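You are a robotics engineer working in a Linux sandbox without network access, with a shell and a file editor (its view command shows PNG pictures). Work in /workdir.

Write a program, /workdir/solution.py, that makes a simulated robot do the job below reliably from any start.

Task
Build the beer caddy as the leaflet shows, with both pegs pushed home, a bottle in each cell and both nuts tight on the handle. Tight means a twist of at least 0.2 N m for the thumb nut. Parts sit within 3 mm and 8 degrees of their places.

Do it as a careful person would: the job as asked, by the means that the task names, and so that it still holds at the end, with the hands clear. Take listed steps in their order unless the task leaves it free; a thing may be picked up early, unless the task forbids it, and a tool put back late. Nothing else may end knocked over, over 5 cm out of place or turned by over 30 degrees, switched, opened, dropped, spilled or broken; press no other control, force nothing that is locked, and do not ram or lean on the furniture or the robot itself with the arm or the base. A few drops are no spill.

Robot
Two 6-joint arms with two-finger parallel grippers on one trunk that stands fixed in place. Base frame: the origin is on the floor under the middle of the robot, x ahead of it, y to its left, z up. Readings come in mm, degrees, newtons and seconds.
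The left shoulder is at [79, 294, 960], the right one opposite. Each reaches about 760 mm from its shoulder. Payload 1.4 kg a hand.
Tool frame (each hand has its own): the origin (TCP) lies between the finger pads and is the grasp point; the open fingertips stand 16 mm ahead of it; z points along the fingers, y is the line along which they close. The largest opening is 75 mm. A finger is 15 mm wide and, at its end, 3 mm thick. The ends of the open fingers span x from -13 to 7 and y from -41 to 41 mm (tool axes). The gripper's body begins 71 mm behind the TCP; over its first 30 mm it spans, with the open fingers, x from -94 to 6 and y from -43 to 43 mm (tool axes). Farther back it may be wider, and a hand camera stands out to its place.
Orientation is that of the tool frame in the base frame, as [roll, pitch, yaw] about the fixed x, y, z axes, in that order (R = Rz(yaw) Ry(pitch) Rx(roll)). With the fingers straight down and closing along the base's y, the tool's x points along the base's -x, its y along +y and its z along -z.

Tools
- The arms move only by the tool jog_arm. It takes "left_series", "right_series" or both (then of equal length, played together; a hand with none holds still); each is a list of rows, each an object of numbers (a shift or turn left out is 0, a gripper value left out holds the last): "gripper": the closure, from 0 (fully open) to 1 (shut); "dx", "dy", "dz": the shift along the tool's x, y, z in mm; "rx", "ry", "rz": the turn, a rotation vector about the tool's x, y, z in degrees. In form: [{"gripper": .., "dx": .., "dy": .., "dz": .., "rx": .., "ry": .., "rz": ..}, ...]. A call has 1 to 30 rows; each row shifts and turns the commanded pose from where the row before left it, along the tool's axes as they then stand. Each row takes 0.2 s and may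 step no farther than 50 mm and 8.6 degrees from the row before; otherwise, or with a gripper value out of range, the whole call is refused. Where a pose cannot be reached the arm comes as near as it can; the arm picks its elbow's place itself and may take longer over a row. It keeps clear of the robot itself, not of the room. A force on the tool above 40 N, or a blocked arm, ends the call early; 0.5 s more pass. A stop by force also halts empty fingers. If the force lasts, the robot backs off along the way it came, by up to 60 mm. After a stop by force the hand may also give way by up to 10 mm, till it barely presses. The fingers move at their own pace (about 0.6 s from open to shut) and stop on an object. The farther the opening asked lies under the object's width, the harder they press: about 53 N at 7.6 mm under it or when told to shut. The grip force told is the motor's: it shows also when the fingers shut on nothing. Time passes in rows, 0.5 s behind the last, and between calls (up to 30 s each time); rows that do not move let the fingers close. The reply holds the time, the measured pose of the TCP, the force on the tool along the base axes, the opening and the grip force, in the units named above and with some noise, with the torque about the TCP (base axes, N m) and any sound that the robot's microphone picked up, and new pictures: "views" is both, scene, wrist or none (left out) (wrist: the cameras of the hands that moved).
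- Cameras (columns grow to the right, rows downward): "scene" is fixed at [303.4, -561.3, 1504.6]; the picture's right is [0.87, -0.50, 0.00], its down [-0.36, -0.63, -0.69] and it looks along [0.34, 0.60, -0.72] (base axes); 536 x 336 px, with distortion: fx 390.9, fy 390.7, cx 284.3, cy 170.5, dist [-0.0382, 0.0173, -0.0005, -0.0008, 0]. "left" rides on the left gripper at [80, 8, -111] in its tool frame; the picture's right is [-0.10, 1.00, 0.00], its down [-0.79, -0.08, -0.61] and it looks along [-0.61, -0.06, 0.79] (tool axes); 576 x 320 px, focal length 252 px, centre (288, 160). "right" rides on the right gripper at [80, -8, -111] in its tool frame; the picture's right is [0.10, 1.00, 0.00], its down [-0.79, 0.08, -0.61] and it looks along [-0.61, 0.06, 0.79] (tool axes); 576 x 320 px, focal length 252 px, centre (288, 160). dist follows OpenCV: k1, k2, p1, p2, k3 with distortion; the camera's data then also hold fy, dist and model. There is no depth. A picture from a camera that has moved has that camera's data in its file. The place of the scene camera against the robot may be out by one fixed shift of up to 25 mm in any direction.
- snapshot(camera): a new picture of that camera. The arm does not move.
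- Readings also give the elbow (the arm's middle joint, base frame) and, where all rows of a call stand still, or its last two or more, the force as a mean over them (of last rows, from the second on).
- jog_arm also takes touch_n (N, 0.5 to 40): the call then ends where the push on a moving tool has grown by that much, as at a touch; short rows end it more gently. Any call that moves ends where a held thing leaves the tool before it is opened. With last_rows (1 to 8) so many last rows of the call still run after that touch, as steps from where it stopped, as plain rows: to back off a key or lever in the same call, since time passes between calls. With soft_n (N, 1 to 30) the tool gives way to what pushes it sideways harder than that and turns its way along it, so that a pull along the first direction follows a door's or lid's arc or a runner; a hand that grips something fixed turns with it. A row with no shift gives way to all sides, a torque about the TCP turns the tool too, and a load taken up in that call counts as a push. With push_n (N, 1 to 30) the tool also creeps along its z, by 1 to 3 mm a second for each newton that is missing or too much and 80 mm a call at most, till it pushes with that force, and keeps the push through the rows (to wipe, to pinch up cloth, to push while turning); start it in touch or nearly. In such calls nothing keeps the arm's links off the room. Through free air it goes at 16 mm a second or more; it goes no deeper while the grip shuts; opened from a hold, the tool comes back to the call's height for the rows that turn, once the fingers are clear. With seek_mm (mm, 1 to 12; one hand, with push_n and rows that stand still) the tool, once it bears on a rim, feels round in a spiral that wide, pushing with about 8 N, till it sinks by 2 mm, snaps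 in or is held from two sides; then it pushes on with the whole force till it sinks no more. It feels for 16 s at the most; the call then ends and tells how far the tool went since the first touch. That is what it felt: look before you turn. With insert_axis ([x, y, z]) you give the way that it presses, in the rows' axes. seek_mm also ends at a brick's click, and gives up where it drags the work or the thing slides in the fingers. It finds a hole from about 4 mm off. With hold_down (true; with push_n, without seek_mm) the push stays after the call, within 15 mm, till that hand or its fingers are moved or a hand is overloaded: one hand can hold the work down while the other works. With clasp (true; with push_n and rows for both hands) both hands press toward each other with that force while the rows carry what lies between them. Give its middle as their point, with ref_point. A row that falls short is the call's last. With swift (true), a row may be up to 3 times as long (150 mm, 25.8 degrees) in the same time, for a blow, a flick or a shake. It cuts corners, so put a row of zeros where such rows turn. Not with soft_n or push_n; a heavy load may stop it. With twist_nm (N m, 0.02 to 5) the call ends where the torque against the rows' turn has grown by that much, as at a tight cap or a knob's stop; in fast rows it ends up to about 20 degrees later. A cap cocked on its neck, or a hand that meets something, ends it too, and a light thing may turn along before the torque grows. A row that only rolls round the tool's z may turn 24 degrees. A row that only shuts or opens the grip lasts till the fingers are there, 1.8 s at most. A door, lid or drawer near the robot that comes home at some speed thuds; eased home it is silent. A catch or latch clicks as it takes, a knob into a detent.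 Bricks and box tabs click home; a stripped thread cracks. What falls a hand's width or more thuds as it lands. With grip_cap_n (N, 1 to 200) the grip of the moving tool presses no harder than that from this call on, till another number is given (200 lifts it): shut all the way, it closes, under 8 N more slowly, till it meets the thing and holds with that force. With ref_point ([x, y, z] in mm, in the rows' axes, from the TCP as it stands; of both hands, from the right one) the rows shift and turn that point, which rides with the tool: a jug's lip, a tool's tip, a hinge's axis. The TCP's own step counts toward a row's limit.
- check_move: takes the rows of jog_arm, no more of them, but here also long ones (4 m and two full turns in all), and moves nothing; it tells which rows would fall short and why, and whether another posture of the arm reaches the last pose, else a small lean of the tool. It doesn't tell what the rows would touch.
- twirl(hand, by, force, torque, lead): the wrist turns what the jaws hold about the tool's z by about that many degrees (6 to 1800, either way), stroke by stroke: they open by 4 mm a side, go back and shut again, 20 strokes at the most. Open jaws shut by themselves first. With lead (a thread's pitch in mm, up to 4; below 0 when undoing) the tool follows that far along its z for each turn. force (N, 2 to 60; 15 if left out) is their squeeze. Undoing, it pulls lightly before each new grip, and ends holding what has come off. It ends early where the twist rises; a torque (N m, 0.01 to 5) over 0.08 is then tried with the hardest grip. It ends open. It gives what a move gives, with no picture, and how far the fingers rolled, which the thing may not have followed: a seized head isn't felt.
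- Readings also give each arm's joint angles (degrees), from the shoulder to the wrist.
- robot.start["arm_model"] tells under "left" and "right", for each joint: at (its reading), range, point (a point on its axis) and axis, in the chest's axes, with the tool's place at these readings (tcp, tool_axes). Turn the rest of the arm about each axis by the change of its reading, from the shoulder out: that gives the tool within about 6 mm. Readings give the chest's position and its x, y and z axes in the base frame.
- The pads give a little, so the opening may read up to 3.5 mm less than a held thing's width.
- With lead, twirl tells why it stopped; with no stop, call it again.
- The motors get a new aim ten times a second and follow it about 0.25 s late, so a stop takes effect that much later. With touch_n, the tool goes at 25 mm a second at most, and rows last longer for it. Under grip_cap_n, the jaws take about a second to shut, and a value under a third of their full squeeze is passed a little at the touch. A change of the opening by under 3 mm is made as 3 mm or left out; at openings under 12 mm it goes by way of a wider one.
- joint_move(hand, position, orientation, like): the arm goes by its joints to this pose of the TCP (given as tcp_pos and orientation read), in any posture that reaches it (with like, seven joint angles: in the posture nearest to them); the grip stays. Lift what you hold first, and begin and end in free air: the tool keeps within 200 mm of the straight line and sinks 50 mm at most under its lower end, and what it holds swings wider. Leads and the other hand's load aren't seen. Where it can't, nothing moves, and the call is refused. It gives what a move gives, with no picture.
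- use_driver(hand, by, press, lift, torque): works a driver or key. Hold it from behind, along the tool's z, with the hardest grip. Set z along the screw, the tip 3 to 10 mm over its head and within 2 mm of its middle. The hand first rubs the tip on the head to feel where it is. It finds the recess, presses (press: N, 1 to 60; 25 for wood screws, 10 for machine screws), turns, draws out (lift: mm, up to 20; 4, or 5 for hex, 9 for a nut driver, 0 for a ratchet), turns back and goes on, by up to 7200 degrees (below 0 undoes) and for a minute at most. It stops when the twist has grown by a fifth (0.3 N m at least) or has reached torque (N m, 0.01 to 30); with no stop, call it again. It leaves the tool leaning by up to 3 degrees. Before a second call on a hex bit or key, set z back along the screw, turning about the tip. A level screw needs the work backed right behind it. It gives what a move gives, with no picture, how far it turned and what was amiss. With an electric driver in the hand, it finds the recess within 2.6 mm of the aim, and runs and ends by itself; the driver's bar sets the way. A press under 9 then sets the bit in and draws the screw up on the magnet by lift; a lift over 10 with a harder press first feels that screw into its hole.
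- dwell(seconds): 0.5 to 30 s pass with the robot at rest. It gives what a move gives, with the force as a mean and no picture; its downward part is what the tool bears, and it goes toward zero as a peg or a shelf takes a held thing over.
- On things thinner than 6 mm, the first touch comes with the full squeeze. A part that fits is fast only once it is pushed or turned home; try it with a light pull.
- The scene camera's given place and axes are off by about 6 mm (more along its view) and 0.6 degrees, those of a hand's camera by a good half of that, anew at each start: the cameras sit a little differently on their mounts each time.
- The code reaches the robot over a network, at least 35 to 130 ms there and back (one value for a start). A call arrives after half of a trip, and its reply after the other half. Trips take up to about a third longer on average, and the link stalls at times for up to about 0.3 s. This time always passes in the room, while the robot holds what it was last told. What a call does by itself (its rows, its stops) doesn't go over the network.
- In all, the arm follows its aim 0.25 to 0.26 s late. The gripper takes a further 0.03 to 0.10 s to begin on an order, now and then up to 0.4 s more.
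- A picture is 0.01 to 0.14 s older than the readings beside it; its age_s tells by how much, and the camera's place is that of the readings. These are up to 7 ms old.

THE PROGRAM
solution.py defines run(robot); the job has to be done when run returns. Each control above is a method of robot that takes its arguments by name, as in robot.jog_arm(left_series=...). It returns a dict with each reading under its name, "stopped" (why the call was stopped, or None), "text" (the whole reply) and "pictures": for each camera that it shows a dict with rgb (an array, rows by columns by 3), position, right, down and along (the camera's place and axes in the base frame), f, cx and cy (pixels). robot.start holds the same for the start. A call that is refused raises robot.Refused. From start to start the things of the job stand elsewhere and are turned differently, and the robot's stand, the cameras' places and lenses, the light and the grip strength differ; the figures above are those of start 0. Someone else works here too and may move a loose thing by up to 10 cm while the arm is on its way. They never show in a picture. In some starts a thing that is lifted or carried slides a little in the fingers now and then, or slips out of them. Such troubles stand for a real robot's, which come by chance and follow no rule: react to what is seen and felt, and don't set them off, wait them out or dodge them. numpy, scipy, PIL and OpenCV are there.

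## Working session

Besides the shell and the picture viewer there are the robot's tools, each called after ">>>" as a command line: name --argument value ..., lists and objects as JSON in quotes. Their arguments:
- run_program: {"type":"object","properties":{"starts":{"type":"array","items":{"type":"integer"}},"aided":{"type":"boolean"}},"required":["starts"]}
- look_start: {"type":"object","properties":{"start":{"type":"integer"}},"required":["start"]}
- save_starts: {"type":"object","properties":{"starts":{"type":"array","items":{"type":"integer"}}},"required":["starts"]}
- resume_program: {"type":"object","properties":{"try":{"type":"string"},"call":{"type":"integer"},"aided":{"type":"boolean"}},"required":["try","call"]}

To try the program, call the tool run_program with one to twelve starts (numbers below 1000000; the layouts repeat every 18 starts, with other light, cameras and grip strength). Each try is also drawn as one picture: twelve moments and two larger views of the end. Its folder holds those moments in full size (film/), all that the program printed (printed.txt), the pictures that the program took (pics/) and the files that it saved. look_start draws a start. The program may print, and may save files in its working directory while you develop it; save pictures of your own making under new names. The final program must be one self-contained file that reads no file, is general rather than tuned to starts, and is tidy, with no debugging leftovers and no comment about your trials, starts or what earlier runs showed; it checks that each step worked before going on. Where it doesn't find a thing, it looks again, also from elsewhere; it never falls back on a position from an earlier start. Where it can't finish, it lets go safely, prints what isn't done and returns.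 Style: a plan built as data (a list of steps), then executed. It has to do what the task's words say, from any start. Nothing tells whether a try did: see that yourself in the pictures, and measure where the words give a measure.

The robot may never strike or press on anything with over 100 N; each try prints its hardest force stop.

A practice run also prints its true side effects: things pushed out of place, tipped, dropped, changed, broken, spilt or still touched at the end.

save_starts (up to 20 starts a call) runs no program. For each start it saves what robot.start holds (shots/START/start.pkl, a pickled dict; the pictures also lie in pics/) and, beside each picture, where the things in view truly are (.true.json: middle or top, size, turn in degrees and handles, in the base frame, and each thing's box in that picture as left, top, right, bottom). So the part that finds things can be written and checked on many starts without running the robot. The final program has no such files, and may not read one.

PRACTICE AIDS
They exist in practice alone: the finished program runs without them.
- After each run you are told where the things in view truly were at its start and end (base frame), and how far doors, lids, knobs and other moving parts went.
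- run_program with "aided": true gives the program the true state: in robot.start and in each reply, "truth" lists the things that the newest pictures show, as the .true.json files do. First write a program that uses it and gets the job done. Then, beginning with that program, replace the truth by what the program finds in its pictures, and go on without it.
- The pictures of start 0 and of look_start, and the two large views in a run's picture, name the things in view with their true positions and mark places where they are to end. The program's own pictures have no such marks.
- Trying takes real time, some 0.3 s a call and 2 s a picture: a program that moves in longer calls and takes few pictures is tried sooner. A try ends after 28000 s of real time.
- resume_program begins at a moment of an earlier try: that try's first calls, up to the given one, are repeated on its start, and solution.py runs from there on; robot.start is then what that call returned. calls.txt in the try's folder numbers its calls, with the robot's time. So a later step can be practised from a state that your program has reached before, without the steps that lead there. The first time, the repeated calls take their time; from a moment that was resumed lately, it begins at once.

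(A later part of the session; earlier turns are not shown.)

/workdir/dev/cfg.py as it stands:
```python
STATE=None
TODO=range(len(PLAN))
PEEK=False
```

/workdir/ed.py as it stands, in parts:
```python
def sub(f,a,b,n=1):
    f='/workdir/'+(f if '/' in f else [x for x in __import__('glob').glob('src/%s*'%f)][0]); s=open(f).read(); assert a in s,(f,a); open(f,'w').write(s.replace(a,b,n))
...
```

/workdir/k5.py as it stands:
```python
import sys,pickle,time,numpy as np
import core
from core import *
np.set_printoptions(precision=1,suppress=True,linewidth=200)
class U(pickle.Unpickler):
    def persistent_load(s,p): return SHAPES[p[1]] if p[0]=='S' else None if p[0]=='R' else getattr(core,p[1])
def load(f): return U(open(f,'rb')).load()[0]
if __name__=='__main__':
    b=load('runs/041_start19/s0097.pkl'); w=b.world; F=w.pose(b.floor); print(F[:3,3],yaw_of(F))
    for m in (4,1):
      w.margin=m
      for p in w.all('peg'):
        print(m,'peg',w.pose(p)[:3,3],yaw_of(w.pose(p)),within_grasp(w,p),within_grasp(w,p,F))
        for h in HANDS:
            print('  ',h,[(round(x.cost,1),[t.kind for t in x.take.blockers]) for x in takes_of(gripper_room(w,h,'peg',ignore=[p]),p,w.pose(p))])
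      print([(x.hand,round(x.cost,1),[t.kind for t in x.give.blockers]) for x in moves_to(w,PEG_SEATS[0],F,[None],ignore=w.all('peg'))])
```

```bash
cd /workdir && ls && wc -l src/*.py && cat res.sh && cat build.py && ls runs | tail -8
```

```text
__pycache__
an1.py
armmodel.py
base0.py
build.py
c1.py
c2.py
c3.py
c3a.txt
c3b.txt
c4.py
c4a.txt
c4b.txt
c4c.txt
c4d.txt
c4e.txt
c4f.txt
c5.py
c5a.txt
c5b.txt
c6.py
c7.py
c8.py
cal1.pkl
cal1.py
cal2.pkl
cal2.py
cal3.py
cal_shapes.py
core.py
crop.py
dev
e50.py
e51.py
e60.py
e61.py
e70.py
e71.py
e72.py
e73.py
e74.py
e75.py
e76.py
e77.py
e78.py
e79.py
e80.py
e81.py
e82.py
e83.py
e84.py
e85.py
ed.py
f1.py
f2.py
f3.py
f4.py
g1.py
g2.py
g3.py
g4.py
g5.py
g6.py
g7.py
g8.py
k1.py
k2.py
k2_0.pkl
k2_1.pkl
k2a.out
k2b.out
k3.py
k4.py
k5.py
k6.py
k7.py
kin0.py
la.txt
lay.py
lb.txt
lg.sh
m2.py
m3.py
m4.py
m5.out
m5.py
m6.py
m7.py
m8.py
mk
mock.py
mont.py
pics
res.sh
runs
sh.py
sh2.py
shots
solution.py
src
src_034
src_036
src_039
src_040
src_e80
start0
t1.py
t2.py
t3.py
t4.py
t5.py
t6.py
t7.py
t8.py
t9.py
tr.py
u1.py
u10.py
u11.py
u12.py
u13.py
u14.py
u15.py
u16.py
u17.py
u18.py
u19.py
u2.py
u20.py
u21.py
u3.py
u30.py
u31.py
u4.py
u5.py
u6.py
u7.py
u8.py
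u9.py
up.py
v
   198 src/p1_geometry.py
   207 src/p2_shapes.py
   211 src/p3_sight.py
   243 src/p4_world.py
   287 src/p5_finding.py
   296 src/p6_planning.py
   175 src/p7_motion.py
   358 src/p8_handling.py
   328 src/p9_bench.py
   329 src/pa_fitting.py
   108 src/pb_finishing.py
    36 src/pc_plan.py
  2776 total
#!/bin/bash
# res.sh state.pkl|- "[todo]" [peek] [driver]
S="\"/workdir/$1\""; [ "$1" = - ] && S=None
printf 'STATE=%s\nTODO=%s\nPEEK=%s\n' "$S" "$2" "${3:-False}" > dev/cfg.py; python build.py log cfg ${4:-e2}
import glob,sys
src=''.join(open(f).read() for f in sorted(glob.glob('/workdir/src/p*.py')))
open('/workdir/core.py','w').write(src)
if len(sys.argv)>1:
    if sys.argv[1]=='final': open('/workdir/solution.py','w').write(''.join(l for l in src.splitlines(True) if not l.strip().startswith('log(')))
    else: open('/workdir/solution.py','w').write(src+'\n\n'+''.join(open('/workdir/dev/'+a+'.py').read()+'\n' for a in sys.argv[1:]))
042_start43
042_start44
043_start37
043_start45
043_start46
043_start47
043_start48
043_start60
```

```bash
cd /workdir && cat src/p9_bench.py
```

```text
# ---------------------------------------------------------------- work on the bench

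GRIPPED = np.array([1.2, 0.25, 1.2, 0.4, 1.2, 0.4])  # doubt about a part in the fingers, along the tool's axes
# Points over the worktop that a search has to see: just above it, and as high as a bottle's cap.
GRID = np.mgrid[WORKTOP[0, 0] + 15:WORKTOP[1, 0]:28, WORKTOP[0, 1]:WORKTOP[1, 1]:28, 12:166:150].reshape(3, -1).T


class Bench:
    """Finds, takes, moves and sets down things."""

    def __init__(self, robot):
        self.arms = Arms(robot)
        self.world = self.arms.world
        self.unseen, self.vain_looks = np.ones(len(GRID)), 0
        self.site, self.reserved, self.uses = None, [], {}
        views = {hand: View(robot.start["pictures"][hand]) for hand in HANDS}
        for hand in HANDS:
            self.look(hand, view=views[hand])
        find_missing(self.world, "left", views["left"])

    @property
    def floor(self):
        return self.world.all("floor")[0]

    @property
    def grid(self):
        return apply(AHEAD if self.world.bench is None else self.world.bench, GRID)

    def check_grip(self, hand):
        """Tells whether a hand has lost what it held; over its rack or seat, a part mostly falls back into that."""
        world, thing = self.world, self.world.held(hand)
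        if thing is None or holds(thing.kind, world.opening[hand]):
            return False
        parent, pose, seat = thing.berth
        if parent and norm((world.pose(parent) @ pose - world.pose(thing))[:2, 3]) < 20:
            world.put(thing, parent, pose, spread(1, z=1, tilt=0.7, yaw=0.7))
            thing.seat = seat
        else:
            self.lose(thing)
        self.release(hand, thing.kind)
        return True

    def look(self, hand, watched=(), view=None):
        world = self.world
        if any([self.check_grip(holder) for holder in HANDS]):
            raise Changed("a part has slipped out of the fingers")
        scores = absorb(world, hand, view or self.arms.picture(hand), watched)
        if watched and any(floor.misses >= 4 for floor in world.all("floor")):
            raise Changed("the caddy is not where it was")
        if world.bench is not None:
            camera = world.pose(world.camera[hand])
            nearness = np.minimum(300 / np.linalg.norm(self.grid - camera[:3, 3], axis=1), 1) ** 2
            self.unseen *= 1 - 0.8 * nearness * Outlook(world, hand).shown(camera, self.grid)
        return scores

    def go_to_any(self, hand, choices):
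        """Goes to the first of some sets of joint angles to which there is a way; tells whether there was one."""
        for joints in choices[:16:5]:
            with contextlib.suppress(NoWay):
                self.arms.travel(hand, joints)
                return True
        return False

    def view_from(self, hand, choices, watched=()):
        return self.look(hand, watched) if self.go_to_any(hand, choices) else {}

    def face(self, thing, eye=None):
        """Takes a hand to where it sees a thing well, by default the nearest free one; gives that hand."""
        world, point = self.world, apply(self.world.pose(thing), thing.shape.corners.mean(0))
        eye = eye or min(HANDS, key=lambda hand: (bool(world.held(hand)), norm(point - arm_base(hand))))
        self.go_to_any(eye, Outlook(world, eye).on_pair(thing, [self.floor], point, np.array([1, 1, 1, 0.3, 0.3, 0])))
        return eye

    def rest(self, hand):
        pose = frame((265, 320 * side_of(hand), 1050), pointing(-25 * side_of(hand), 18))
        joints = self.world.joints_to(hand, pose)
        if norm(joints - self.world.joints[hand]) > 8 and not self.world.held(hand):
            self.arms.travel(hand, joints)
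            self.look(hand)

    def make_room(self, hand):
        """Takes the other arm out of the way; if this one hems it in, this one goes first."""
        try:
            self.rest(other(hand))
        except NoWay:
            self.arms.withdraw(hand)
            self.rest(hand)
            self.rest(other(hand))

    def reach(self, hand, tools, opening=None):
        """Takes the tool to the first of some poses, with the other arm clear of them all."""
        world = self.world
        joints = [world.joints_to(hand, tool) for tool in tools]
        space = Room(world, hand, opening)
        passed = [*np.linspace(world.joints[hand], joints[0], 8), *joints]
        if min(space.gaps(angles)[space.other_arm].min() for angles in passed) < 30:
            self.make_room(hand)
        try:
            self.arms.travel(hand, joints[0], opening)
        except NoWay:
            self.make_room(hand)
            self.arms.travel(hand, joints[0], opening)

    def search(self, kinds):
        """Takes one more look for things of these kinds, at what has been seen least."""
        world = self.world
        points, known = self.grid, len(world.things)
        wanted = self.unseen * np.where(GRID[:, 2] > 100, "bottle" in kinds, kinds != ["bottle"])
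        free = [hand for hand in HANDS if not world.held(hand)]
        weights = {hand: wanted * soft(side_of(hand) * points[:, 1] + 60, 50) for hand in free}
        hand = max(free, key=lambda hand: weights[hand].sum() * world.random.uniform(0.6, 1))
        self.unseen **= 0.75
        self.view_from(hand, Outlook(world, hand).on_points(points, weights[hand] ** 2))
        self.vain_looks = (self.vain_looks + 1) * (len(world.things) <= known)

    def find(self, kind):
        """Looks about while parts are missing, longest for those that are needed now, and checks each new find."""
        world = self.world
        while True:
            kinds = [sought.members[-1][0] for sought in missing(world)]
            needed = {"end board", "floor", "bottle"} & set(kinds) or kind in kinds and not stock(world, kind)
            if kinds and self.vain_looks < (25 if needed else 10):
                self.search(kinds)
            elif needed:
                self.vain_looks = 0
                raise Trouble("not found: " + ", ".join(kinds))
            elif doubtful(world):
                thing = doubtful(world)[0]
                with contextlib.suppress(Changed):
                    self.confirm(self.face(thing), thing)
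                thing.found_from = None
            else:
                return

    def survey(self, _seats):
        """Finds the parts; then both cameras learn their places anew on all of them, so that no early mismatch lasts."""
        world = self.world
        self.find("floor")
        world.distrust()
        for thing in world.things:
            if thing.parent is None:
                unsettle(world, thing, 3)
        for count, hand in enumerate(HANDS * 5):
            if count < 4 or is_adrift(world, hand):
                points = skins([(thing.shape, world.pose(thing)) for thing in world.things if not is_loose(thing)], 40.0)
                weights = np.concatenate([np.full(len(own), world.random.random()) for own in points])
                self.view_from(hand, Outlook(world, hand).on_points(np.vstack(points), weights))
        if any(is_adrift(world, hand) for hand in HANDS):
            raise Changed("the cameras do not agree on where the parts are")

    def lose(self, thing):
        """Gives up a thing's place; it will be looked for, first round where it was."""
        away = np.linalg.norm(self.grid[:, :2] - self.world.pose(thing)[:2, 3], axis=1)
        self.unseen, self.vain_looks = np.maximum(self.unseen, 0.15 + np.exp(-(away / 120) ** 2)), 0
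        if thing in self.world.things:
            self.world.things.remove(thing)

    def confirm(self, hand, thing, least=0.44):
        """Looks at a thing that is about to be taken, allowing that it may have been moved."""
        world, view = self.world, self.arms.picture(hand)
        loose = thing.parent is None
        for width in (1, 7):
            if loose:
                world.loosen(thing, ON_BENCH * [width, width, 1, 1, 1, 1.5 * width])
            agreement, outline = self.look(hand, [thing], view).get(thing, (1, 0))
            if thing not in world.things:
                break
            if agreement > min(least if loose else 0.2, (outline - 5) / 25) or thing.seat:
                return
        self.lose(thing)
        self.look(hand, view=view)
        raise Changed(f"the {thing.kind} is not where it was")

    def grasp(self, move):
        """Shuts the fingers on the thing of a move."""
        world, arms, hand, thing = self.world, self.arms, move.hand, move.thing
        handling = HANDLING[thing.kind]
        turn = inv(world.pose(thing)) @ min(alike(thing.kind, world.pose(thing)),
                                            key=lambda pose: norm(difference(pose, move.take.pose)[1]))
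        self.reach(hand, move.take.tools, handling.width + handling.play)
        for mm, least in ((20, 0.44), (0, 0.34)):  # close by, the thing lies in the hand's shadow
            self.confirm(hand, thing, least)
            tool = world.pose(thing) @ turn @ move.grip
            shift, twist = difference(move.take.tools[1], tool)
            if norm(shift) > 9 or norm(twist) > 9:
                raise Changed(f"the {thing.kind} has been moved")
            arms.line(hand, *([backed(tool, 42)] * (mm > 0)), backed(tool, mm), mm=8 if mm else 4, free=mm > 0)
        arms.settle(hand, tool, 2.0, 2)
        width, thing.grip = arms.grip(hand, 0), move.grip
        if not holds(thing.kind, width):
            arms.grip(hand, handling.width + handling.play)
            arms.line(hand, backed(arms.tool(hand), 45))
            raise Changed(f"the fingers shut to {width:.1f} mm instead of holding the {thing.kind}")
        return turn

    def note_grip(self, hand, thing, slip=np.eye(4), doubt=1.0):
        """Starts afresh on how a thing sits in the fingers."""
        self.world.put(thing, self.world.tool[hand], slip @ inv(thing.grip), EXACT)
        self.world.loosen(thing, doubt * GRIPPED, self.arms.tool(hand))

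    def take(self, move):
        """Takes a thing and lifts it free; one that has entered its seat stays in it."""
        world, arms, hand, thing = self.world, self.arms, move.hand, move.thing
        turn = self.grasp(move)
        seat, thing.berth = thing.seat, (thing.parent, thing.pose, thing.seat)
        started = seat and is_started(seat, thing.pose)
        shift, twist = difference(frame(), inv(arms.tool(hand)) @ world.pose(thing) @ turn @ move.grip)
        self.note_grip(hand, thing, frame(shift * [1, 0, 1], from_rotvec(twist * [0, 1, 0])))
        thing.seat = None
        if not started:
            way = -(seat.entry + 10) * world.pose(self.floor)[:3, :3] @ seat.way if seat else HANDLING[thing.kind].rise * UP
            arms.line(hand, shifted(arms.tool(hand), way), mm=6, free=False)
        self.look(hand)

    def release(self, hand, kind):
        """Takes the strain off an arm and opens its fingers."""
        with contextlib.suppress(Trouble):
            self.arms.follow(hand, [self.world.joints[hand]], free=False)
        self.arms.grip(hand, HANDLING[kind].width + HANDLING[kind].play, grip_cap_n=200)

    def let_go(self, hand, kind):
        self.release(hand, kind)
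        self.arms.withdraw(hand)

    def set_down(self, move):
        world, arms, hand, thing = self.world, self.arms, move.hand, move.thing
        spot = move.give.pose
        self.reach(hand, [raised(spot, HANDLING[thing.kind].rise) @ inv(thing.pose), *move.give.tools])
        world.loosen(thing, SLID, arms.tool(hand))
        self.look(hand)
        arms.line(hand, raised(spot, 8) @ inv(thing.pose), mm=8)
        arms.line(hand, raised(spot, -1.5) @ inv(thing.pose), mm=3, free=False)
        there = world.pose(thing)
        world.put(thing, None, flat(*there[:2, 3], spot[2, 3], yaw_of(there)), ON_BENCH * [3, 3, 1, 1, 1, 4])
        self.let_go(hand, thing.kind)
        self.look(hand, [thing])

    def park(self, thing, taboo=(), uses=None, depth=0):
        """Moves a thing out of the way, or to where one of the given moves can take it."""
        later, needed = uses or self.uses.get(thing.kind, []), uses is not None
        choices = [(self.reserved + list(taboo), needed), (taboo, needed)] + [(self.reserved, False)] * needed
        move = next(filter(None, (parking_for(self.world, thing, bodies, later, strict, self.site)
                                  for bodies, strict in choices)), None)
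        if move is None:
            if thing.parent is None:
                self.confirm(self.face(thing), thing)
                self.give_way(thing)
            raise NoWay(f"there is no place to which the {thing.kind} can be moved")
        if move.take and move.take.blockers and depth < 3:
            bodies = arm_space(self.world, move.hand, thing.kind, move.take.tools)
            return self.park(move.take.blockers[0], list(taboo) + bodies, depth=depth + 1)
        if move.take:
            self.take(move)
        self.set_down(move)

    def give_way(self, thing):
        """Slides the caddy off a thing that it hems in, once no nearer approach has helped."""
        world, now = self.world, self.world.pose(self.floor)
        if world.margin > 1 or within_grasp(world, thing):
            return
        for site in (shifted(now, mm * rot("z", angle)[:, 0]) for mm in (50, 90) for angle in (0, 45, -45, 90, -90)):
            moves = slides_between(world, self.floor, now, site) if within_grasp(world, thing, site) else []
            if moves and not moves[0].take.blockers:
                return self.slide(moves[0])

    def reserve(self, *stages):
        """Notes, for each site and its seats, the space that the caddy and the hands will need, and the grips that suit."""
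        self.site, self.reserved, self.uses = stages[-1][0], [], {}
        for site, seats in stages:
            self.reserved.append((SHAPES["turning space"], site))
            for seat, moves in zip(seats, rehearse(self.world, self.floor, site, seats)):
                for move in moves[:1]:
                    self.reserved += arm_space(self.world, move.hand, seat.kind, move.give.tools[::2] + move.take.tools[:2])
                self.uses[seat.kind] = sorted(self.uses.get(seat.kind, []) + moves[:4], key=lambda move: move.cost)

    def slide(self, move):
        """Slides the caddy along the path of a move."""
        world, arms, hand, floor = self.world, self.arms, move.hand, self.floor
        self.grasp(move)
        in_hand, path = inv(arms.tool(hand)) @ world.pose(floor), move.give.pose
        try:
            arms.drag(hand, [pose @ inv(path[0]) @ world.pose(floor) for pose in path[1:]], in_hand)
        finally:
            there = arms.tool(hand) @ in_hand
            flip = 180 * (move.thing is floor and yaw_of(there) < 0)
            world.put(floor, None, flat(*there[:2, 3], BENCH_Z, yaw_of(there) + flip), ON_BENCH * [4, 4, 1, 1, 1, 3])
            self.let_go(hand, move.thing.kind)
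        self.look(hand)

    def slide_to(self, site):
        """Slides the caddy to a site; what lies in its path, or would be hemmed in by it, is moved first."""
        world = self.world
        for _ in range(12):
            self.find("floor")
            moves = slides_between(world, self.floor, world.pose(self.floor), site)
            if not moves:
                break
            near = [thing for thing in filter(is_loose, world.things) if norm(thing.pose[:2, 3] - site[:2, 3]) < 220]
            blockers = moves[0].take.blockers or [
                thing for thing in near if not within_grasp(world, thing, site) and within_grasp(world, thing)]
            if not blockers:
                return self.slide(moves[0])
            taboo = arm_space(self.world, moves[0].hand, moves[0].thing.kind, moves[0].take.tools[::2])
            self.park(blockers[0], taboo + [(SHAPES["turning space"], pose) for pose in moves[0].give.pose])
        raise Changed("the caddy's path is not free")

    def move_caddy(self, seats):
        """Brings the caddy to where the arms can serve the next seats; tells whether it had to be moved."""
        world = self.world
        self.find("floor")
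        early = list(itertools.takewhile(lambda seat: seat.kind in ("end board", "peg"), seats))
        for_pegs = any(seat.kind == "peg" and not lodger(world, seat) for seat in early)
        route = route_to(world, self.floor, sites_for(world, self.floor, early if for_pegs else seats[:6], for_pegs))
        if route is None:
            raise NoWay("there is no place for the caddy that the arms can reach")
        goal = route[-1] if route else world.pose(self.floor)
        if for_pegs:
            self.reserve((goal, early), (site_at(world, *usual_site(world, False)[0]), seats[len(early):]))
        else:
            self.reserve((goal, seats))
        for site in route:
            self.slide_to(site)
            shift, turn = difference(site, world.pose(self.floor))
            if norm(shift) > 30 or norm(turn) > 15:
                raise Changed("the caddy has not followed the hand")
        return bool(route)
```

```bash
cd /workdir && cat > e86.py <<'E'
from ed import *
sub('p9',"np.full(len(own), world.random.random()) for own in points","np.full(len(own), world.random.random() / len(own) ** 0.7) for own in points")
E
python e86.py && cat c8.py && sed -n '/^class Outlook/,$p' src/p6_planning.py
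```

```text
from k5 import *
import glob
f=sorted(glob.glob('runs/043_start47/s*.pkl'))[0]; b=load(f); w=b.world
for hand in HANDS*2:
    t=time.time(); points = skins([(thing.shape, w.pose(thing)) for thing in w.things if not is_loose(thing)], 40.0)
    weights = np.concatenate([np.full(len(own), w.random.random()) for own in points]); O=Outlook(w, hand)
    v=O.on_points(np.vstack(points), weights); cam=w.tool_for(hand,v[0])@O.mount
    print(hand,len(weights),len(v),cam[:3,3],cam[:3,2],[(t.kind[:7],int(O.shown(cam,p).sum())) for t,p in zip([t for t in w.things if not is_loose(t)],points)],time.time()-t,is_adrift(w,hand))
class Outlook:
    """Chooses from where a hand's camera is to look."""

    def __init__(self, world, hand, **room):
        self.world, self.hand, self.room = world, hand, Room(world, hand, **room)
        self.mount, self.solids = world.camera[hand].pose, Solids(Room(world, hand).bodies + [(TRUNK, frame())])
        self.screen = Solids([(shape, inv(self.mount) @ pose) for shape, pose in self.room.gripper[:3] + self.room.load])

    def shown(self, camera, points):
        local = apply(inv(camera), points)
        shown = (np.abs(local[:, :2]) < local[:, 2:] * [1.05, 0.57]).all(1) & (local[:, 2] > 50)
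        shown[shown] = self.screen.in_sight(np.zeros(3), local[shown])
        shown[shown] = self.solids.in_sight(camera[:3, 3], points[shown])
        return shown

    def telling(self, camera, thing, point):
        """The information that a picture would give on a thing's shift and turn at a point."""
        pose = self.world.pose(thing)
        places, tangents, labels = thing.shape.edge_points(apply(inv(pose), camera[:3, 3]))
        places, tangents = apply(pose, places), tangents @ pose[:3, :3].T
        shown = self.shown(camera, places)
        rays, labels = places[shown] - camera[:3, 3], labels[shown]
        pull = np.cross(unit(rays), tangents[shown]) * 252 / (rays @ camera[:3, 2:3])
        effect = np.c_[pull, np.radians(np.cross(places[shown] - point, pull))]
        weight = thing.shape.spacing / 10 / (0.12 + 0.015 * np.bincount(labels, minlength=1)[labels])
        return (effect.T * weight) @ effect + np.eye(6) * 1e-3

    def choose(self, point, cost, farthest=420):
        """Joint angles from which the camera faces a point, in the order of their cost."""
        world, random, found = self.world, self.world.random, []

        def judge(sight):
            azimuth, elevation, distance, across, down, roll = sight
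            line = rot("z", azimuth) @ rot("y", elevation)
            turn = line @ rot("y", 90) @ rot("z", 90 + roll) @ rot("y", across) @ rot("x", down)
            camera = frame(point - distance * line[:, 0], turn)
            joints = world.joints_to(self.hand, camera @ inv(self.mount))
            if joint_room(joints) > 4 and distance > 110 and self.room.clearance(joints) > 24:
                way = norm((joints - world.joints[self.hand]) * LEVERS)
                found.append((cost(camera) + way / 4000, tuple(sight), joints))

        for _ in range(4000):
            if len(found) < 50:
                judge(random.uniform([-120, 5, 130, -38, -22, -40], [120, 85, farthest, 38, 22, 40]))
        for _ in range(70 * bool(found)):
            best = sorted(found, key=lambda entry: entry[0])[random.integers(min(3, len(found)))]
            judge(best[1] + random.normal(size=6) * [8, 6, 20, 8, 6, 10])
        return [joints for *_, joints in sorted(found, key=lambda entry: entry[0])]

    def on_pair(self, thing, bases, point, weights):
        """Views that tell most on how a thing's point stands to the others; weights tell what matters."""
        known = np.linalg.inv(self.world.doubt(thing, bases[0], point) + np.eye(6) * 1e-4)

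        def cost(camera):
            noise = np.linalg.inv(self.telling(camera, thing, point))
            noise += np.linalg.inv(sum(self.telling(camera, base, point) for base in bases))
            ray = point - camera[:3, 3]
            noise[:3, :3] += (ray @ ray * np.eye(3) + 30 * np.outer(ray, ray)) * 0.0005 ** 2
            return np.log(np.diag(np.linalg.inv(known + np.linalg.inv(noise))) @ np.square(weights)) / 2

        return self.choose(point, cost)

    def on_points(self, points, weights):
        """Views that show most of some points, and from near."""
        def cost(camera):
            nearness = np.minimum(330 / np.linalg.norm(points - camera[:3, 3], axis=1), 1) ** 2
            return -np.log((weights * nearness) @ self.shown(camera, points) + 1e-3)

        return self.choose(points[self.world.random.choice(len(points), p=weights / weights.sum())], cost)
```

```bash
cd /workdir && cat src/pb_finishing.py src/pc_plan.py dev/e2.py
```

```text
# ---------------------------------------------------------------- the nuts, and coping with mishaps

TIGHT = 0.2  # N m; a nut counts as tight once the twists read on it exceed this by as much again in all


class Builder(Fitter):
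    """Adds the steps that are more than fitting one part."""

    def turn_nut(self, hand, nut, tools):
        """Leads the shut hand through the poses of a stroke, a few at a time; yields the twist (N m) each time.

        It shows both in the torque reading and in how far the soft wrist trails. The pads soon roll
        off a tight nut, so a stroke begins with single poses and ends once they have."""
        world, arms = self.world, self.arms
        down = apply(inv(tools[0]), world.pose(nut)[:3, 3]), -1.5 * UP
        for part in np.split(tools, [1, 2, 3, *range(4, len(tools) - 1, 3)])[1:]:
            if not holds("nut", world.opening[hand]):
                return
            joints = [world.joints_to(hand, tool) for tool in [*part, part[-1]]]
            try:
                arms.send({hand: arms.steer(hand, joints, [down] * len(joints))[0]})
            except Stopped:
                return
            trailing = STIFFNESS[5] * (difference(part[-1], arms.tool(hand))[1][2] - 0.6)
            log('      twist %.2f %.2f'%(trailing,arms.reply[hand + "_ft_torque"][2]),arms.force(hand),difference(part[-1], arms.tool(hand))[0],world.opening[hand])
            yield (trailing + arms.reply[hand + "_ft_torque"][2]) / 2

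    def tighten(self, seats):
        """Turns a nut down its stud, stroke by stroke, until it is tight on the handle."""
        world, arms, nut = self.world, self.arms, occupant(self.world, seats[0])
        stroke, opening = stroke_round(world, nut), HANDLING["nut"].width + HANDLING["nut"].play
        if stroke is None:
            self.move_caddy(seats)
            raise Changed("no hand could turn the nut")
        hand, grip, turns = stroke
        hole = world.all("handle")[0].pose @ inv(HANDLE_SEAT.pose)
        hole = min((apply(hole, seat.pose[:3, 3]) for seat in NUT_SEATS), key=lambda place: norm(place - nut.pose[:3, 3]))
        world.put(nut, self.floor, flat(*hole[:2], nut.pose[2, 3]), spread(0.3, z=1.0, tilt=0.5))
        log('stroke',hand,tilt_of(grip),turns)

        def tools(step=7.2):
            return [flat(*world.pose(nut)[:3, 3], turn) @ grip for turn in np.arange(turns[0], turns[-1] - 1, -step)]

        self.reach(hand, [backed(tools()[0], 25)] + tools(30), opening)
        surplus = 0.0
        for count in range(60):
            for mm in (15, 0)[count > 0:]:
                world.loosen(nut, [0, 0, 0.5, 0, 0, 0])
                self.look(hand, [nut])
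                arms.settle(hand, backed(tools()[0], mm), 1.5, 2)
            log('   nut',self.on_floor(nut)[:3,3],difference(tools(10)[0], arms.tool(hand))[0])
            arms.grip(hand, 0)
            for twist in self.turn_nut(hand, nut, tools()):
                surplus += max(twist - TIGHT, 0)
                if surplus > TIGHT:
                    break
            arms.grip(hand, opening)
            self.touched(0.3)
            if surplus > TIGHT:
                arms.withdraw(hand)
                if self.sits(nut, seats[0], 3.0):
                    return
                raise Changed("the nut has seized above the handle")
            reached = np.argmin([norm(difference(tool, arms.tool(hand))[1]) for tool in tools(8)])
            arms.follow(hand, [world.joints_to(hand, tool) for tool in tools(8)[reached::-1]], free=False)
        raise Trouble("the nut does not get tight")

    def recover(self, kind=None, afresh=False):
        """After a mishap: draws the hands back, looks again and sets down what is not of the kind needed next.

        afresh: what has been learnt about the arms and their grips is put in doubt."""
        for hand in HANDS:
            self.check_grip(hand)
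            self.back_out(hand)
            if afresh and self.world.held(hand):
                self.note_grip(hand, self.world.held(hand), doubt=2.0)
        if afresh:
            self.world.distrust()
        self.touched(2.0)
        for hand in HANDS:
            self.arms.withdraw(hand)
            self.look(hand)
            if any(floor.misses for floor in self.world.all("floor")):
                self.rest(hand)
        self.free_hands(kind)

    def carry_out(self, step, seats):
        """Does a step, trying again after each mishap and accepting less and less room; tells whether it is done."""
        self.world.margin = 4.0
        for attempt in range(12):
            try:
                if attempt:
                    self.recover(seats[0].kind if attempt % 3 else None, afresh=attempt % 3 == 2)
                step.action(self, seats)
                return True
            except Exception as trouble:  # whatever it was, the hands must not be left in the work
                print(f"{step.title}: {trouble}")
                self.world.margin = max(self.world.margin - (1.0 if isinstance(trouble, NoWay) else 0.3), 1.0)
        return False

    def clear_hands(self):
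        """Sets down what is still held and takes both hands away from the work."""
        for hand in HANDS:
            for action in (self.recover, functools.partial(self.rest, hand)):
                    action()


# ---------------------------------------------------------------- the plan

# A step: its title, what does it, and the seats that it serves; the action also gets the seats of the later steps.
Step = namedtuple("Step", "title action seats")
PLAN = [
    Step("find the parts", Builder.survey, []),
    Step("slide the floor to where each arm gets at one end", Builder.move_caddy, []),
    *(Step("stand an end board in the floor", Builder.add, [seat]) for seat in BOARD_SEATS),
    *(Step("push a peg home", Builder.add, [seat]) for seat in PEG_SEATS),
    Step("slide the caddy close before the robot", Builder.move_caddy, []),
    *(Step("slide a slat into the grooves", Builder.add, [seat]) for seat in SLAT_SEATS),
    Step("stand the notched divider in its slot", Builder.add, [NOTCHED_SEAT]),
    Step("cross it with the forked divider", Builder.add, [FORKED_SEAT]),
    *(Step("make sure that a peg has stayed home", Builder.add, [seat]) for seat in PEG_SEATS),
    *(Step("put a bottle into a cell", Builder.add, [seat]) for seat in BOTTLE_SEATS),
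    Step("lay the handle over the studs", Builder.add, [HANDLE_SEAT]),
    *(Step("set a nut on its stud", Builder.add, [seat]) for seat in NUT_SEATS),
    *(Step("screw a nut tight", Builder.tighten, [seat]) for seat in NUT_SEATS),
    Step("make sure that the first nut is still tight", Builder.tighten, NUT_SEATS[:1]),
    *(Step("make sure that a peg is still home", Builder.add, [seat]) for seat in PEG_SEATS),
]


def seats_from(number):
    return [seat for step in PLAN[number:] for seat in step.seats]


def run(robot):
    builder = Builder(robot)
    for number, step in enumerate(PLAN):
        if not builder.carry_out(step, seats_from(number)):
            print("Not done: " + "; ".join(step.title for step in PLAN[number:]))
            break
    builder.clear_hands()
def run(robot):
    t=time.time()
    if STATE:
        b,n=_load(STATE,None); b.arms.robot=Proxy(robot,n); b.world.read(robot.start); b.arms.reply=robot.start
    else: b=Builder(Proxy(robot))
    try:
        for i in TODO:
            if isinstance(i,str): exec(i); continue
            if not b.carry_out(PLAN[i],seats_from(i)): print('GAVE UP at',i); break
        if i==len(PLAN)-1 or not STATE: b.clear_hands()
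    except Exception as e: log(traceback.format_exc()); print('CRASH',repr(e))
    finish(b); print('real %.0f cpu %.0f'%(time.time()-t,time.process_time()))
```

```bash
cd /workdir && ./res.sh - "range(len(PLAN))" && OMP_NUM_THREADS=1 python c8.py 2>&1 | tail -5
```

```text
left 411 86 [ 487.4  151.3 1043.7] [ 0.2  0.6 -0.7] [('slat ra', 12), ('slat', 5), ('slat', 4), ('forked ', 9), ('board r', 6), ('end boa', 60), ('end boa', 39), ('floor', 0), ('divider', 0), ('notched', 0)] 0.24582886695861816 False
right 411 97 [471.3  20.3 992.6] [ 0.1  0.9 -0.4] [('slat ra', 9), ('slat', 6), ('slat', 6), ('forked ', 12), ('board r', 3), ('end boa', 58), ('end boa', 43), ('floor', 0), ('divider', 0), ('notched', 0)] 0.4610154628753662 False
left 411 90 [ 449.   221.6 1110.1] [ 0.6  0.4 -0.7] [('slat ra', 1), ('slat', 0), ('slat', 4), ('forked ', 9), ('board r', 7), ('end boa', 54), ('end boa', 56), ('floor', 0), ('divider', 0), ('notched', 0)] 1.004305362701416 False
right 411 93 [402.6 -96.3 924.3] [ 0.5  0.7 -0.5] [('slat ra', 5), ('slat', 0), ('slat', 10), ('forked ', 13), ('board r', 7), ('end boa', 42), ('end boa', 30), ('floor', 37), ('divider', 0), ('notched', 0)] 0.24195098876953125 False
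```

```bash
cd /workdir && ./res.sh - "range(0,1)" && cat dev/log.py | head -120
```

```text
import pickle,time,sys,os,traceback
np.set_printoptions(precision=2,suppress=True,linewidth=200)
LOGF=open('log.txt','w')
def log(*a): print(*a,file=LOGF,flush=True)
class Proxy:
    def __init__(s,r,n=0): s.r=r; s.n=n; s.start=r.start; s.Refused=r.Refused; s.t=r.start.get('time',0); s.last={}
    def __getattr__(s,k):
        f=getattr(s.r,k)
        def g(**kw):
            out=f(**kw); s.n+=1; s.t=out.get('time',s.t); s.last=out
            if out.get('stopped'): log('   STOP',s.n,out['stopped'].split(';')[0],*[(h[0],out[h+'_gripper_width'],out[h+'_finger_force'],out[h+'_tcp_pos'],out[h+'_ft_force'],out[h+'_ft_torque']) for h in HANDS if h in out['stopped']])
            for l in out['text'].split('\n'):
                if l.strip() and l.split(':')[0] not in out and k!='snapshot': log('   TEXT',s.n,l[:300])
            for key in out:
                if not re.match(r'(left|right)_|chest|time|text|taken|stopped|pictures|(left|right) joints allow',key): log('   NOTE',s.n,key,out[key])
            return out
        return g
def _draw(w,hand,view,s=1.5):
    things,bodies=w.bodies(hand)
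    E=Edges(view,w.pose(w.camera[hand]),bodies,list(range(len(things))))
    im=cv2.resize(view.rgb[:,:,::-1].copy(),None,fx=s,fy=s,interpolation=cv2.INTER_CUBIC)
    if len(E.pixel):
        E.measure(3); ch=np.arange(len(E.pixel)); wt=E.nearest(ch,ch*0.,0.9)[1]
        for p,x in zip(E.pixel,wt):
            cv2.circle(im,tuple(np.round(((p+0.5)*s-0.5)*8).astype(int)),7,(0,0,255) if x<0.3 else (0,255,0),-1,cv2.LINE_AA,3)
    return np.ascontiguousarray(im[::-1,::-1])
CALLS=[]
def _dump(o,f):
    import pickle
    class P(pickle.Pickler):
        def persistent_id(s,x):
            if isinstance(x,Shape): return ('S',[k for k,v in SHAPES.items() if v is x][0])
            if isinstance(x,Proxy): return ('R',)
            if isinstance(x,type) and globals().get(x.__name__) is x and x.__module__==Thing.__module__: return ('C',x.__name__)
    with open(f,'wb') as h: P(h).dump(o)
def _load(f,robot=None):
    class U(pickle.Unpickler):
        def persistent_load(s,p): return SHAPES[p[1]] if p[0]=='S' else robot if p[0]=='R' else globals()[p[1]]
    return U(open(f,'rb')).load()
def save(b,name=''):
    r=b.arms.robot; b.arms.reply={k:v for k,v in b.arms.reply.items() if k!='pictures'}
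    _dump((b,r.n),f's{r.n:04d}.pkl'); log(f'== state {r.n} t={r.t} {name}')
def _wrap(cls,name,show):
    f=getattr(cls,name)
    def g(s,*a,**k):
        r=(s.arms if hasattr(s,'arms') else s).robot; log(f'[{r.n} {r.t:.0f}s] {name}',show(*a,**k)); return f(s,*a,**k)
    setattr(cls,name,g)
_look=Bench.look
def look(s,hand,watched=(),view=None):
    view=view or s.arms.picture(hand); r=s.arms.robot; t=time.process_time()
    _dump((s.world,hand,view.rgb,view.f,list(watched)),f'w{r.n:04d}.pkl') if not os.path.exists(f'w{r.n:04d}.pkl') and not (len(watched) and watched[0].kind=='nut' and watched[0].seat) else 0
    sc=_look(s,hand,watched,view)
    log(f'   look {r.n} {hand} {time.process_time()-t:.1f}s',' '.join(f'{t.kind[:6]}:{a:.2f}/{o:.0f}' for t,(a,o) in sc.items() if o>4 and (a<0.6 or t in watched or t.parent in s.world.tool.values())),'| missing',*[m.members[-1][0] for m in missing(s.world)])
    cv2.imwrite(f'o{r.n:04d}.jpg',_draw(s.world,hand,view),[1,88]); return sc
Bench.look=look
_send=Arms.send
def send(s,aims,opening=None,**o):
    before=dict(s.world.joints); out=_send(s,aims,opening,**o)
    CALLS.append(dict(n=s.robot.n,aims=aims,before=before,after=dict(s.world.joints),opening=opening,held={h:getattr(s.world.held(h),'kind',None) for h in HANDS},reply={k:v for k,v in s.reply.items() if k not in('pictures','text')}))
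    return out
Arms.send=send
_follow=Arms.follow
def follow(s,hand,way,opening=None,free=True):
    _follow(s,hand,way,opening,free); CALLS[-1].update(way=list(way),free=free,hand=hand)
    d,t=difference(tool_at(hand,way[-1]),tool_at(hand,s.world.joints[hand]))
    if norm(d)>3.5 or norm(t)>1: log(f'      move {s.robot.n} {hand} rows {len(way)} err',d.round(1),t.round(1),'F',s.force(hand),'w',s.world.opening[hand])
Arms.follow=follow
_wrap(Bench,'grasp',lambda m:(m.hand,m.thing.kind,m.take.pose[:3,3].round(),round(m.cost,1)))
_wrap(Bench,'set_down',lambda m:(m.give.pose[:3,3].round(),round(yaw_of(m.give.pose))))
_wrap(Bench,'slide',lambda m:(m.give.pose[-1][:3,3].round(),round(yaw_of(m.give.pose[-1]))))
_wrap(Bench,'rest',lambda h:h)
def finish(b):
    pickle.dump(CALLS,open('calls.pkl','wb')); save(b,'end')
    for t in b.world.things:
        P=b.world.pose(t); log(t.kind,P[:3,3].round(1),round(yaw_of(P),1),round(tilt_of(P),1))
_wrap(Fitter,'fit',lambda h,t,s:(h,s.kind))
_wrap(Fitter,'push_home',lambda m:(m.hand,m.thing.pose[:3,3]))
_wrap(Fitter,'leave',lambda h,t,w:(h,t.kind))
def rel(s,thing,way):
    P=s.on_floor(thing); togo=way.togo(P); Q=way.pose(togo); d=apply(P,way.lead)-apply(Q,way.lead); t=difference(Q,P)[1]
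    sd=np.sqrt(np.diag(s.world.doubt(thing,s.floor,apply(s.world.pose(thing),way.lead))))
    return f'togo {togo:.1f} off {d.round(1)} turn {t.round(1)} sd {sd.round(2)}'
_press=Fitter.press
def press(s,hand,thing,way,steps):
    out=_press(s,hand,thing,way,steps)
    log(f'      press {s.arms.robot.n} rows {len(steps)} goal {steps[-1][0]:.1f} f {norm(steps[-1][3]):.1f} ->',rel(s,thing,way).split(' sd')[0],'F',s.arms.force(hand))
    if os.environ.get('PEEK',PEEK): s.look(other(hand),[thing]); log('        seen',rel(s,thing,way))
    return out
PEEK=False
Fitter.press=press
_lead=Fitter.lead_in
def lead_in(s,hand,thing,way,eye):
    log('   lead_in',way.signs,eye,rel(s,thing,way)); return _lead(s,hand,thing,way,eye)
Fitter.lead_in=lead_in
_watch=Fitter.watch
def watch(s,hand,thing,way,*a,**k):
    log('   before watch',rel(s,thing,way)); e=_watch(s,hand,thing,way,*a,**k); log('   after watch',rel(s,thing,way)); return e
Fitter.watch=watch
_carry=Builder.carry_out
def carry_out(s,step,seats):
    i=[k for k,x in enumerate(PLAN) if x is step][0]
    def action(b,seats):
        try: step.action(b,seats)
        except Exception as e:
            log('TROUBLE',i,repr(e),'>'.join(f.name for f in traceback.extract_tb(e.__traceback__)[1:] if f.name!='g')); save(b,'trouble %d'%i); raise
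    ok=_carry(s,step._replace(action=action,title='%d'%i),seats); save(s,'step %d %s'%(i,ok)); return ok
Builder.carry_out=carry_out
_recover=Builder.recover
def recover(s,kind=None,afresh=False):
    log("recover",kind,afresh)
    try: _recover(s,kind,afresh)
    except Exception as e: log('TROUBLE in recover',repr(e),'>'.join(f.name for f in traceback.extract_tb(e.__traceback__)[1:] if f.name!='g')); raise
Builder.recover=recover
```

>>> run_program --starts '[45,510]'

```text
start 45: the program ran to its end; ended at 67 s after 29 calls; force stops 0; side effects: none; picture: runs/047_start45/film.png
truly, at the start (base frame, mm): caddy floor middle [655.0, -10.0, 752.0], turned -113.0 degrees; end board middle [645.0, 322.0, 862.0], turned -90.0 degrees; locking peg middle [504.0, -74.0, 749.0], turned -61.0 degrees; side slat middle [410.0, 270.0, 780.0], turned -90.0 degrees; end board middle [645.0, 258.0, 862.0], turned 90.0 degrees; locking peg middle [532.0, -203.0, 749.0], turned -111.0 degrees; side slat middle [462.0, 270.0, 780.0], turned -90.0 degrees; notched divider middle [465.0, -255.0, 780.0], turned 0.0 degrees; forked divider middle [514.0, 270.0, 776.0], turned -90.0 degrees; handle bar middle [507.0, 90.0, 748.0], turned 85.0 degrees; stubby bottle middle [618.0, -190.0, 824.0], turned -4.0 degrees; stubby bottle middle [777.0, -252.0, 824.0], turned 40.0 degrees; stubby bottle middle [375.0, -42.0, 824.0], turned 143.0 degrees; stubby bottle middle [663.0, -285.0, 824.0], turned -135.0 degrees; thumb nut middle [444.0, 112.0, 747.0], turned 65.0 degrees; thumb nut middle [373.0, -122.0, 747.0], turned -117.0 degrees
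truly, at the end (base frame, mm): caddy floor middle [655.0, -10.0, 752.0], turned -113.0 degrees; end board middle [645.0, 322.0, 862.0], turned -90.0 degrees; locking peg middle [504.0, -74.0, 749.0], turned -61.0 degrees; side slat middle [410.0, 270.0, 780.0], turned -90.0 degrees; end board middle [645.0, 258.0, 862.0], turned 90.0 degrees; locking peg middle [532.0, -203.0, 749.0], turned -111.0 degrees; side slat middle [462.0, 270.0, 780.0], turned -90.0 degrees; notched divider middle [465.0, -255.0, 780.0], turned 0.0 degrees; forked divider middle [514.0, 270.0, 776.0], turned -90.0 degrees; handle bar middle [507.0, 90.0, 748.0], turned 85.0 degrees; stubby bottle middle [618.0, -190.0, 824.0], turned -4.0 degrees; stubby bottle middle [777.0, -252.0, 824.0], turned 40.0 degrees; stubby bottle middle [375.0, -42.0, 824.0], turned 143.0 degrees; stubby bottle middle [663.0, -285.0, 824.0], turned -135.0 degrees; thumb nut middle [444.0, 112.0, 747.0], turned 65.0 degrees; thumb nut middle [373.0, -122.0, 747.0], turned -117.0 degrees
real 50 cpu 16

start 510: the program ran to its end; ended at 54 s after 26 calls; force stops 0; side effects: none; picture: runs/047_start510/film.png
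truly, at the start (base frame, mm): caddy floor middle [599.0, -48.0, 752.0], turned -91.0 degrees; end board middle [645.0, 272.0, 862.0], turned -90.0 degrees; locking peg middle [546.0, -201.0, 749.0], turned -105.0 degrees; side slat middle [410.0, 220.0, 780.0], turned -90.0 degrees; end board middle [645.0, 208.0, 862.0], turned 90.0 degrees; locking peg middle [485.0, -221.0, 749.0], turned -67.0 degrees; side slat middle [462.0, 220.0, 780.0], turned -90.0 degrees; notched divider middle [465.0, -305.0, 780.0], turned 0.0 degrees; forked divider middle [514.0, 220.0, 776.0], turned -90.0 degrees; handle bar middle [471.0, 22.0, 748.0], turned 102.0 degrees; stubby bottle middle [710.0, -188.0, 824.0], turned 90.0 degrees; stubby bottle middle [736.0, -71.0, 824.0], turned 11.0 degrees; stubby bottle middle [627.0, -282.0, 824.0], turned 27.0 degrees; stubby bottle middle [405.0, -195.0, 824.0], turned 124.0 degrees; thumb nut middle [484.0, -396.0, 747.0], turned 67.0 degrees; thumb nut middle [446.0, -105.0, 747.0], turned 68.0 degrees
truly, at the end (base frame, mm): caddy floor middle [599.0, -48.0, 752.0], turned -91.0 degrees; end board middle [645.0, 272.0, 862.0], turned -90.0 degrees; locking peg middle [546.0, -201.0, 749.0], turned -105.0 degrees; side slat middle [410.0, 220.0, 780.0], turned -90.0 degrees; end board middle [645.0, 208.0, 862.0], turned 90.0 degrees; locking peg middle [485.0, -221.0, 749.0], turned -67.0 degrees; side slat middle [462.0, 220.0, 780.0], turned -90.0 degrees; notched divider middle [465.0, -305.0, 780.0], turned 0.0 degrees; forked divider middle [514.0, 220.0, 776.0], turned -90.0 degrees; handle bar middle [471.0, 22.0, 748.0], turned 102.0 degrees; stubby bottle middle [710.0, -188.0, 824.0], turned 90.0 degrees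; stubby bottle middle [736.0, -71.0, 824.0], turned 11.0 degrees; stubby bottle middle [627.0, -282.0, 824.0], turned 27.0 degrees; stubby bottle middle [405.0, -195.0, 824.0], turned 124.0 degrees; thumb nut middle [484.0, -396.0, 747.0], turned 67.0 degrees; thumb nut middle [446.0, -105.0, 747.0], turned 68.0 degrees
real 43 cpu 14
```

```bash
cd /workdir && tail -22 runs/047_start45/log.txt; grep -c look runs/047_start45/log.txt; tail -22 runs/047_start510/log.txt; ./res.sh - "range(len(PLAN))"
```

```text
[27 62s] rest right
   look 29 right 0.1s bottle:0.59/11 | missing
== state 29 t=66.5 end
slat rack [454.6 275.3 740. ] 0.1 0.1
slat [402.4 275.4 743.9] -90.0 0.1
slat [454.4 275.6 743.9] -89.9 0.1
forked divider [506.7 275.5 744.1] -90.0 0.2
board rack [637.9 293.6 740.2] 0.1 0.1
end board [637.9 263.4 744.3] 90.0 0.1
end board [637.7 327.8 744.2] -90.0 0.1
bottle [ 611.3 -185.9  739.9] -2.7 0.0
bottle [367.8 -37.2 740. ] -2.6 0.0
handle [499.8  94.6 739.9] 85.7 0.0
peg [497.2 -68.7 749. ] -61.3 0.0
peg [ 525.1 -198.7  749. ] 69.1 0.0
nut [436.7 117.  740. ] -2.5 0.0
nut [ 366.3 -117.2  740. ] -2.5 0.0
floor [648.5  -4.6 740. ] 67.5 0.0
bottle [ 656.1 -280.9  740.1] -0.9 0.0
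divider stand [ 458.8 -250.8  740. ] 0.2 0.0
notched divider [ 459.  -250.9  744. ] -0.3 0.2
bottle [ 770.8 -247.1  740. ] -0.5 0.1
18
[24 48s] rest right
   look 26 right 0.1s bottle:0.60/24 | missing
== state 26 t=54.0 end
bottle [ 627.  -284.8  739.9] 0.1 0.1
bottle [ 402.4 -192.7  740. ] 2.0 0.0
handle [466.2  25.3 740. ] 102.1 0.0
peg [ 482.1 -219.1  749. ] 114.7 0.0
nut [ 442. -103.  740.] 0.2 0.0
slat rack [455.7 223.5 740. ] 0.4 0.0
slat [403.4 223.1 744. ] -89.6 0.4
slat [455.7 223.6 744. ] -89.6 0.2
forked divider [508.  224.2 744. ] -89.5 0.0
board rack [639.3 242.8 740. ] 0.3 0.0
end board [639.5 212.9 744.1] 90.5 0.1
end board [639. 277. 744.] -89.7 0.2
floor [595.5 -44.4 740. ] 89.4 0.0
nut [ 482.  -395.6  740. ] -1.6 0.0
peg [ 544.5 -198.4  749. ] -100.5 0.0
divider stand [ 463.  -303.3  740. ] 0.5 0.0
notched divider [ 463.  -303.7  744.1] 0.5 0.2
bottle [733.4 -66.4 740. ] -0.3 0.0
bottle [ 708.1 -184.6  740. ] -0.4 0.0
```

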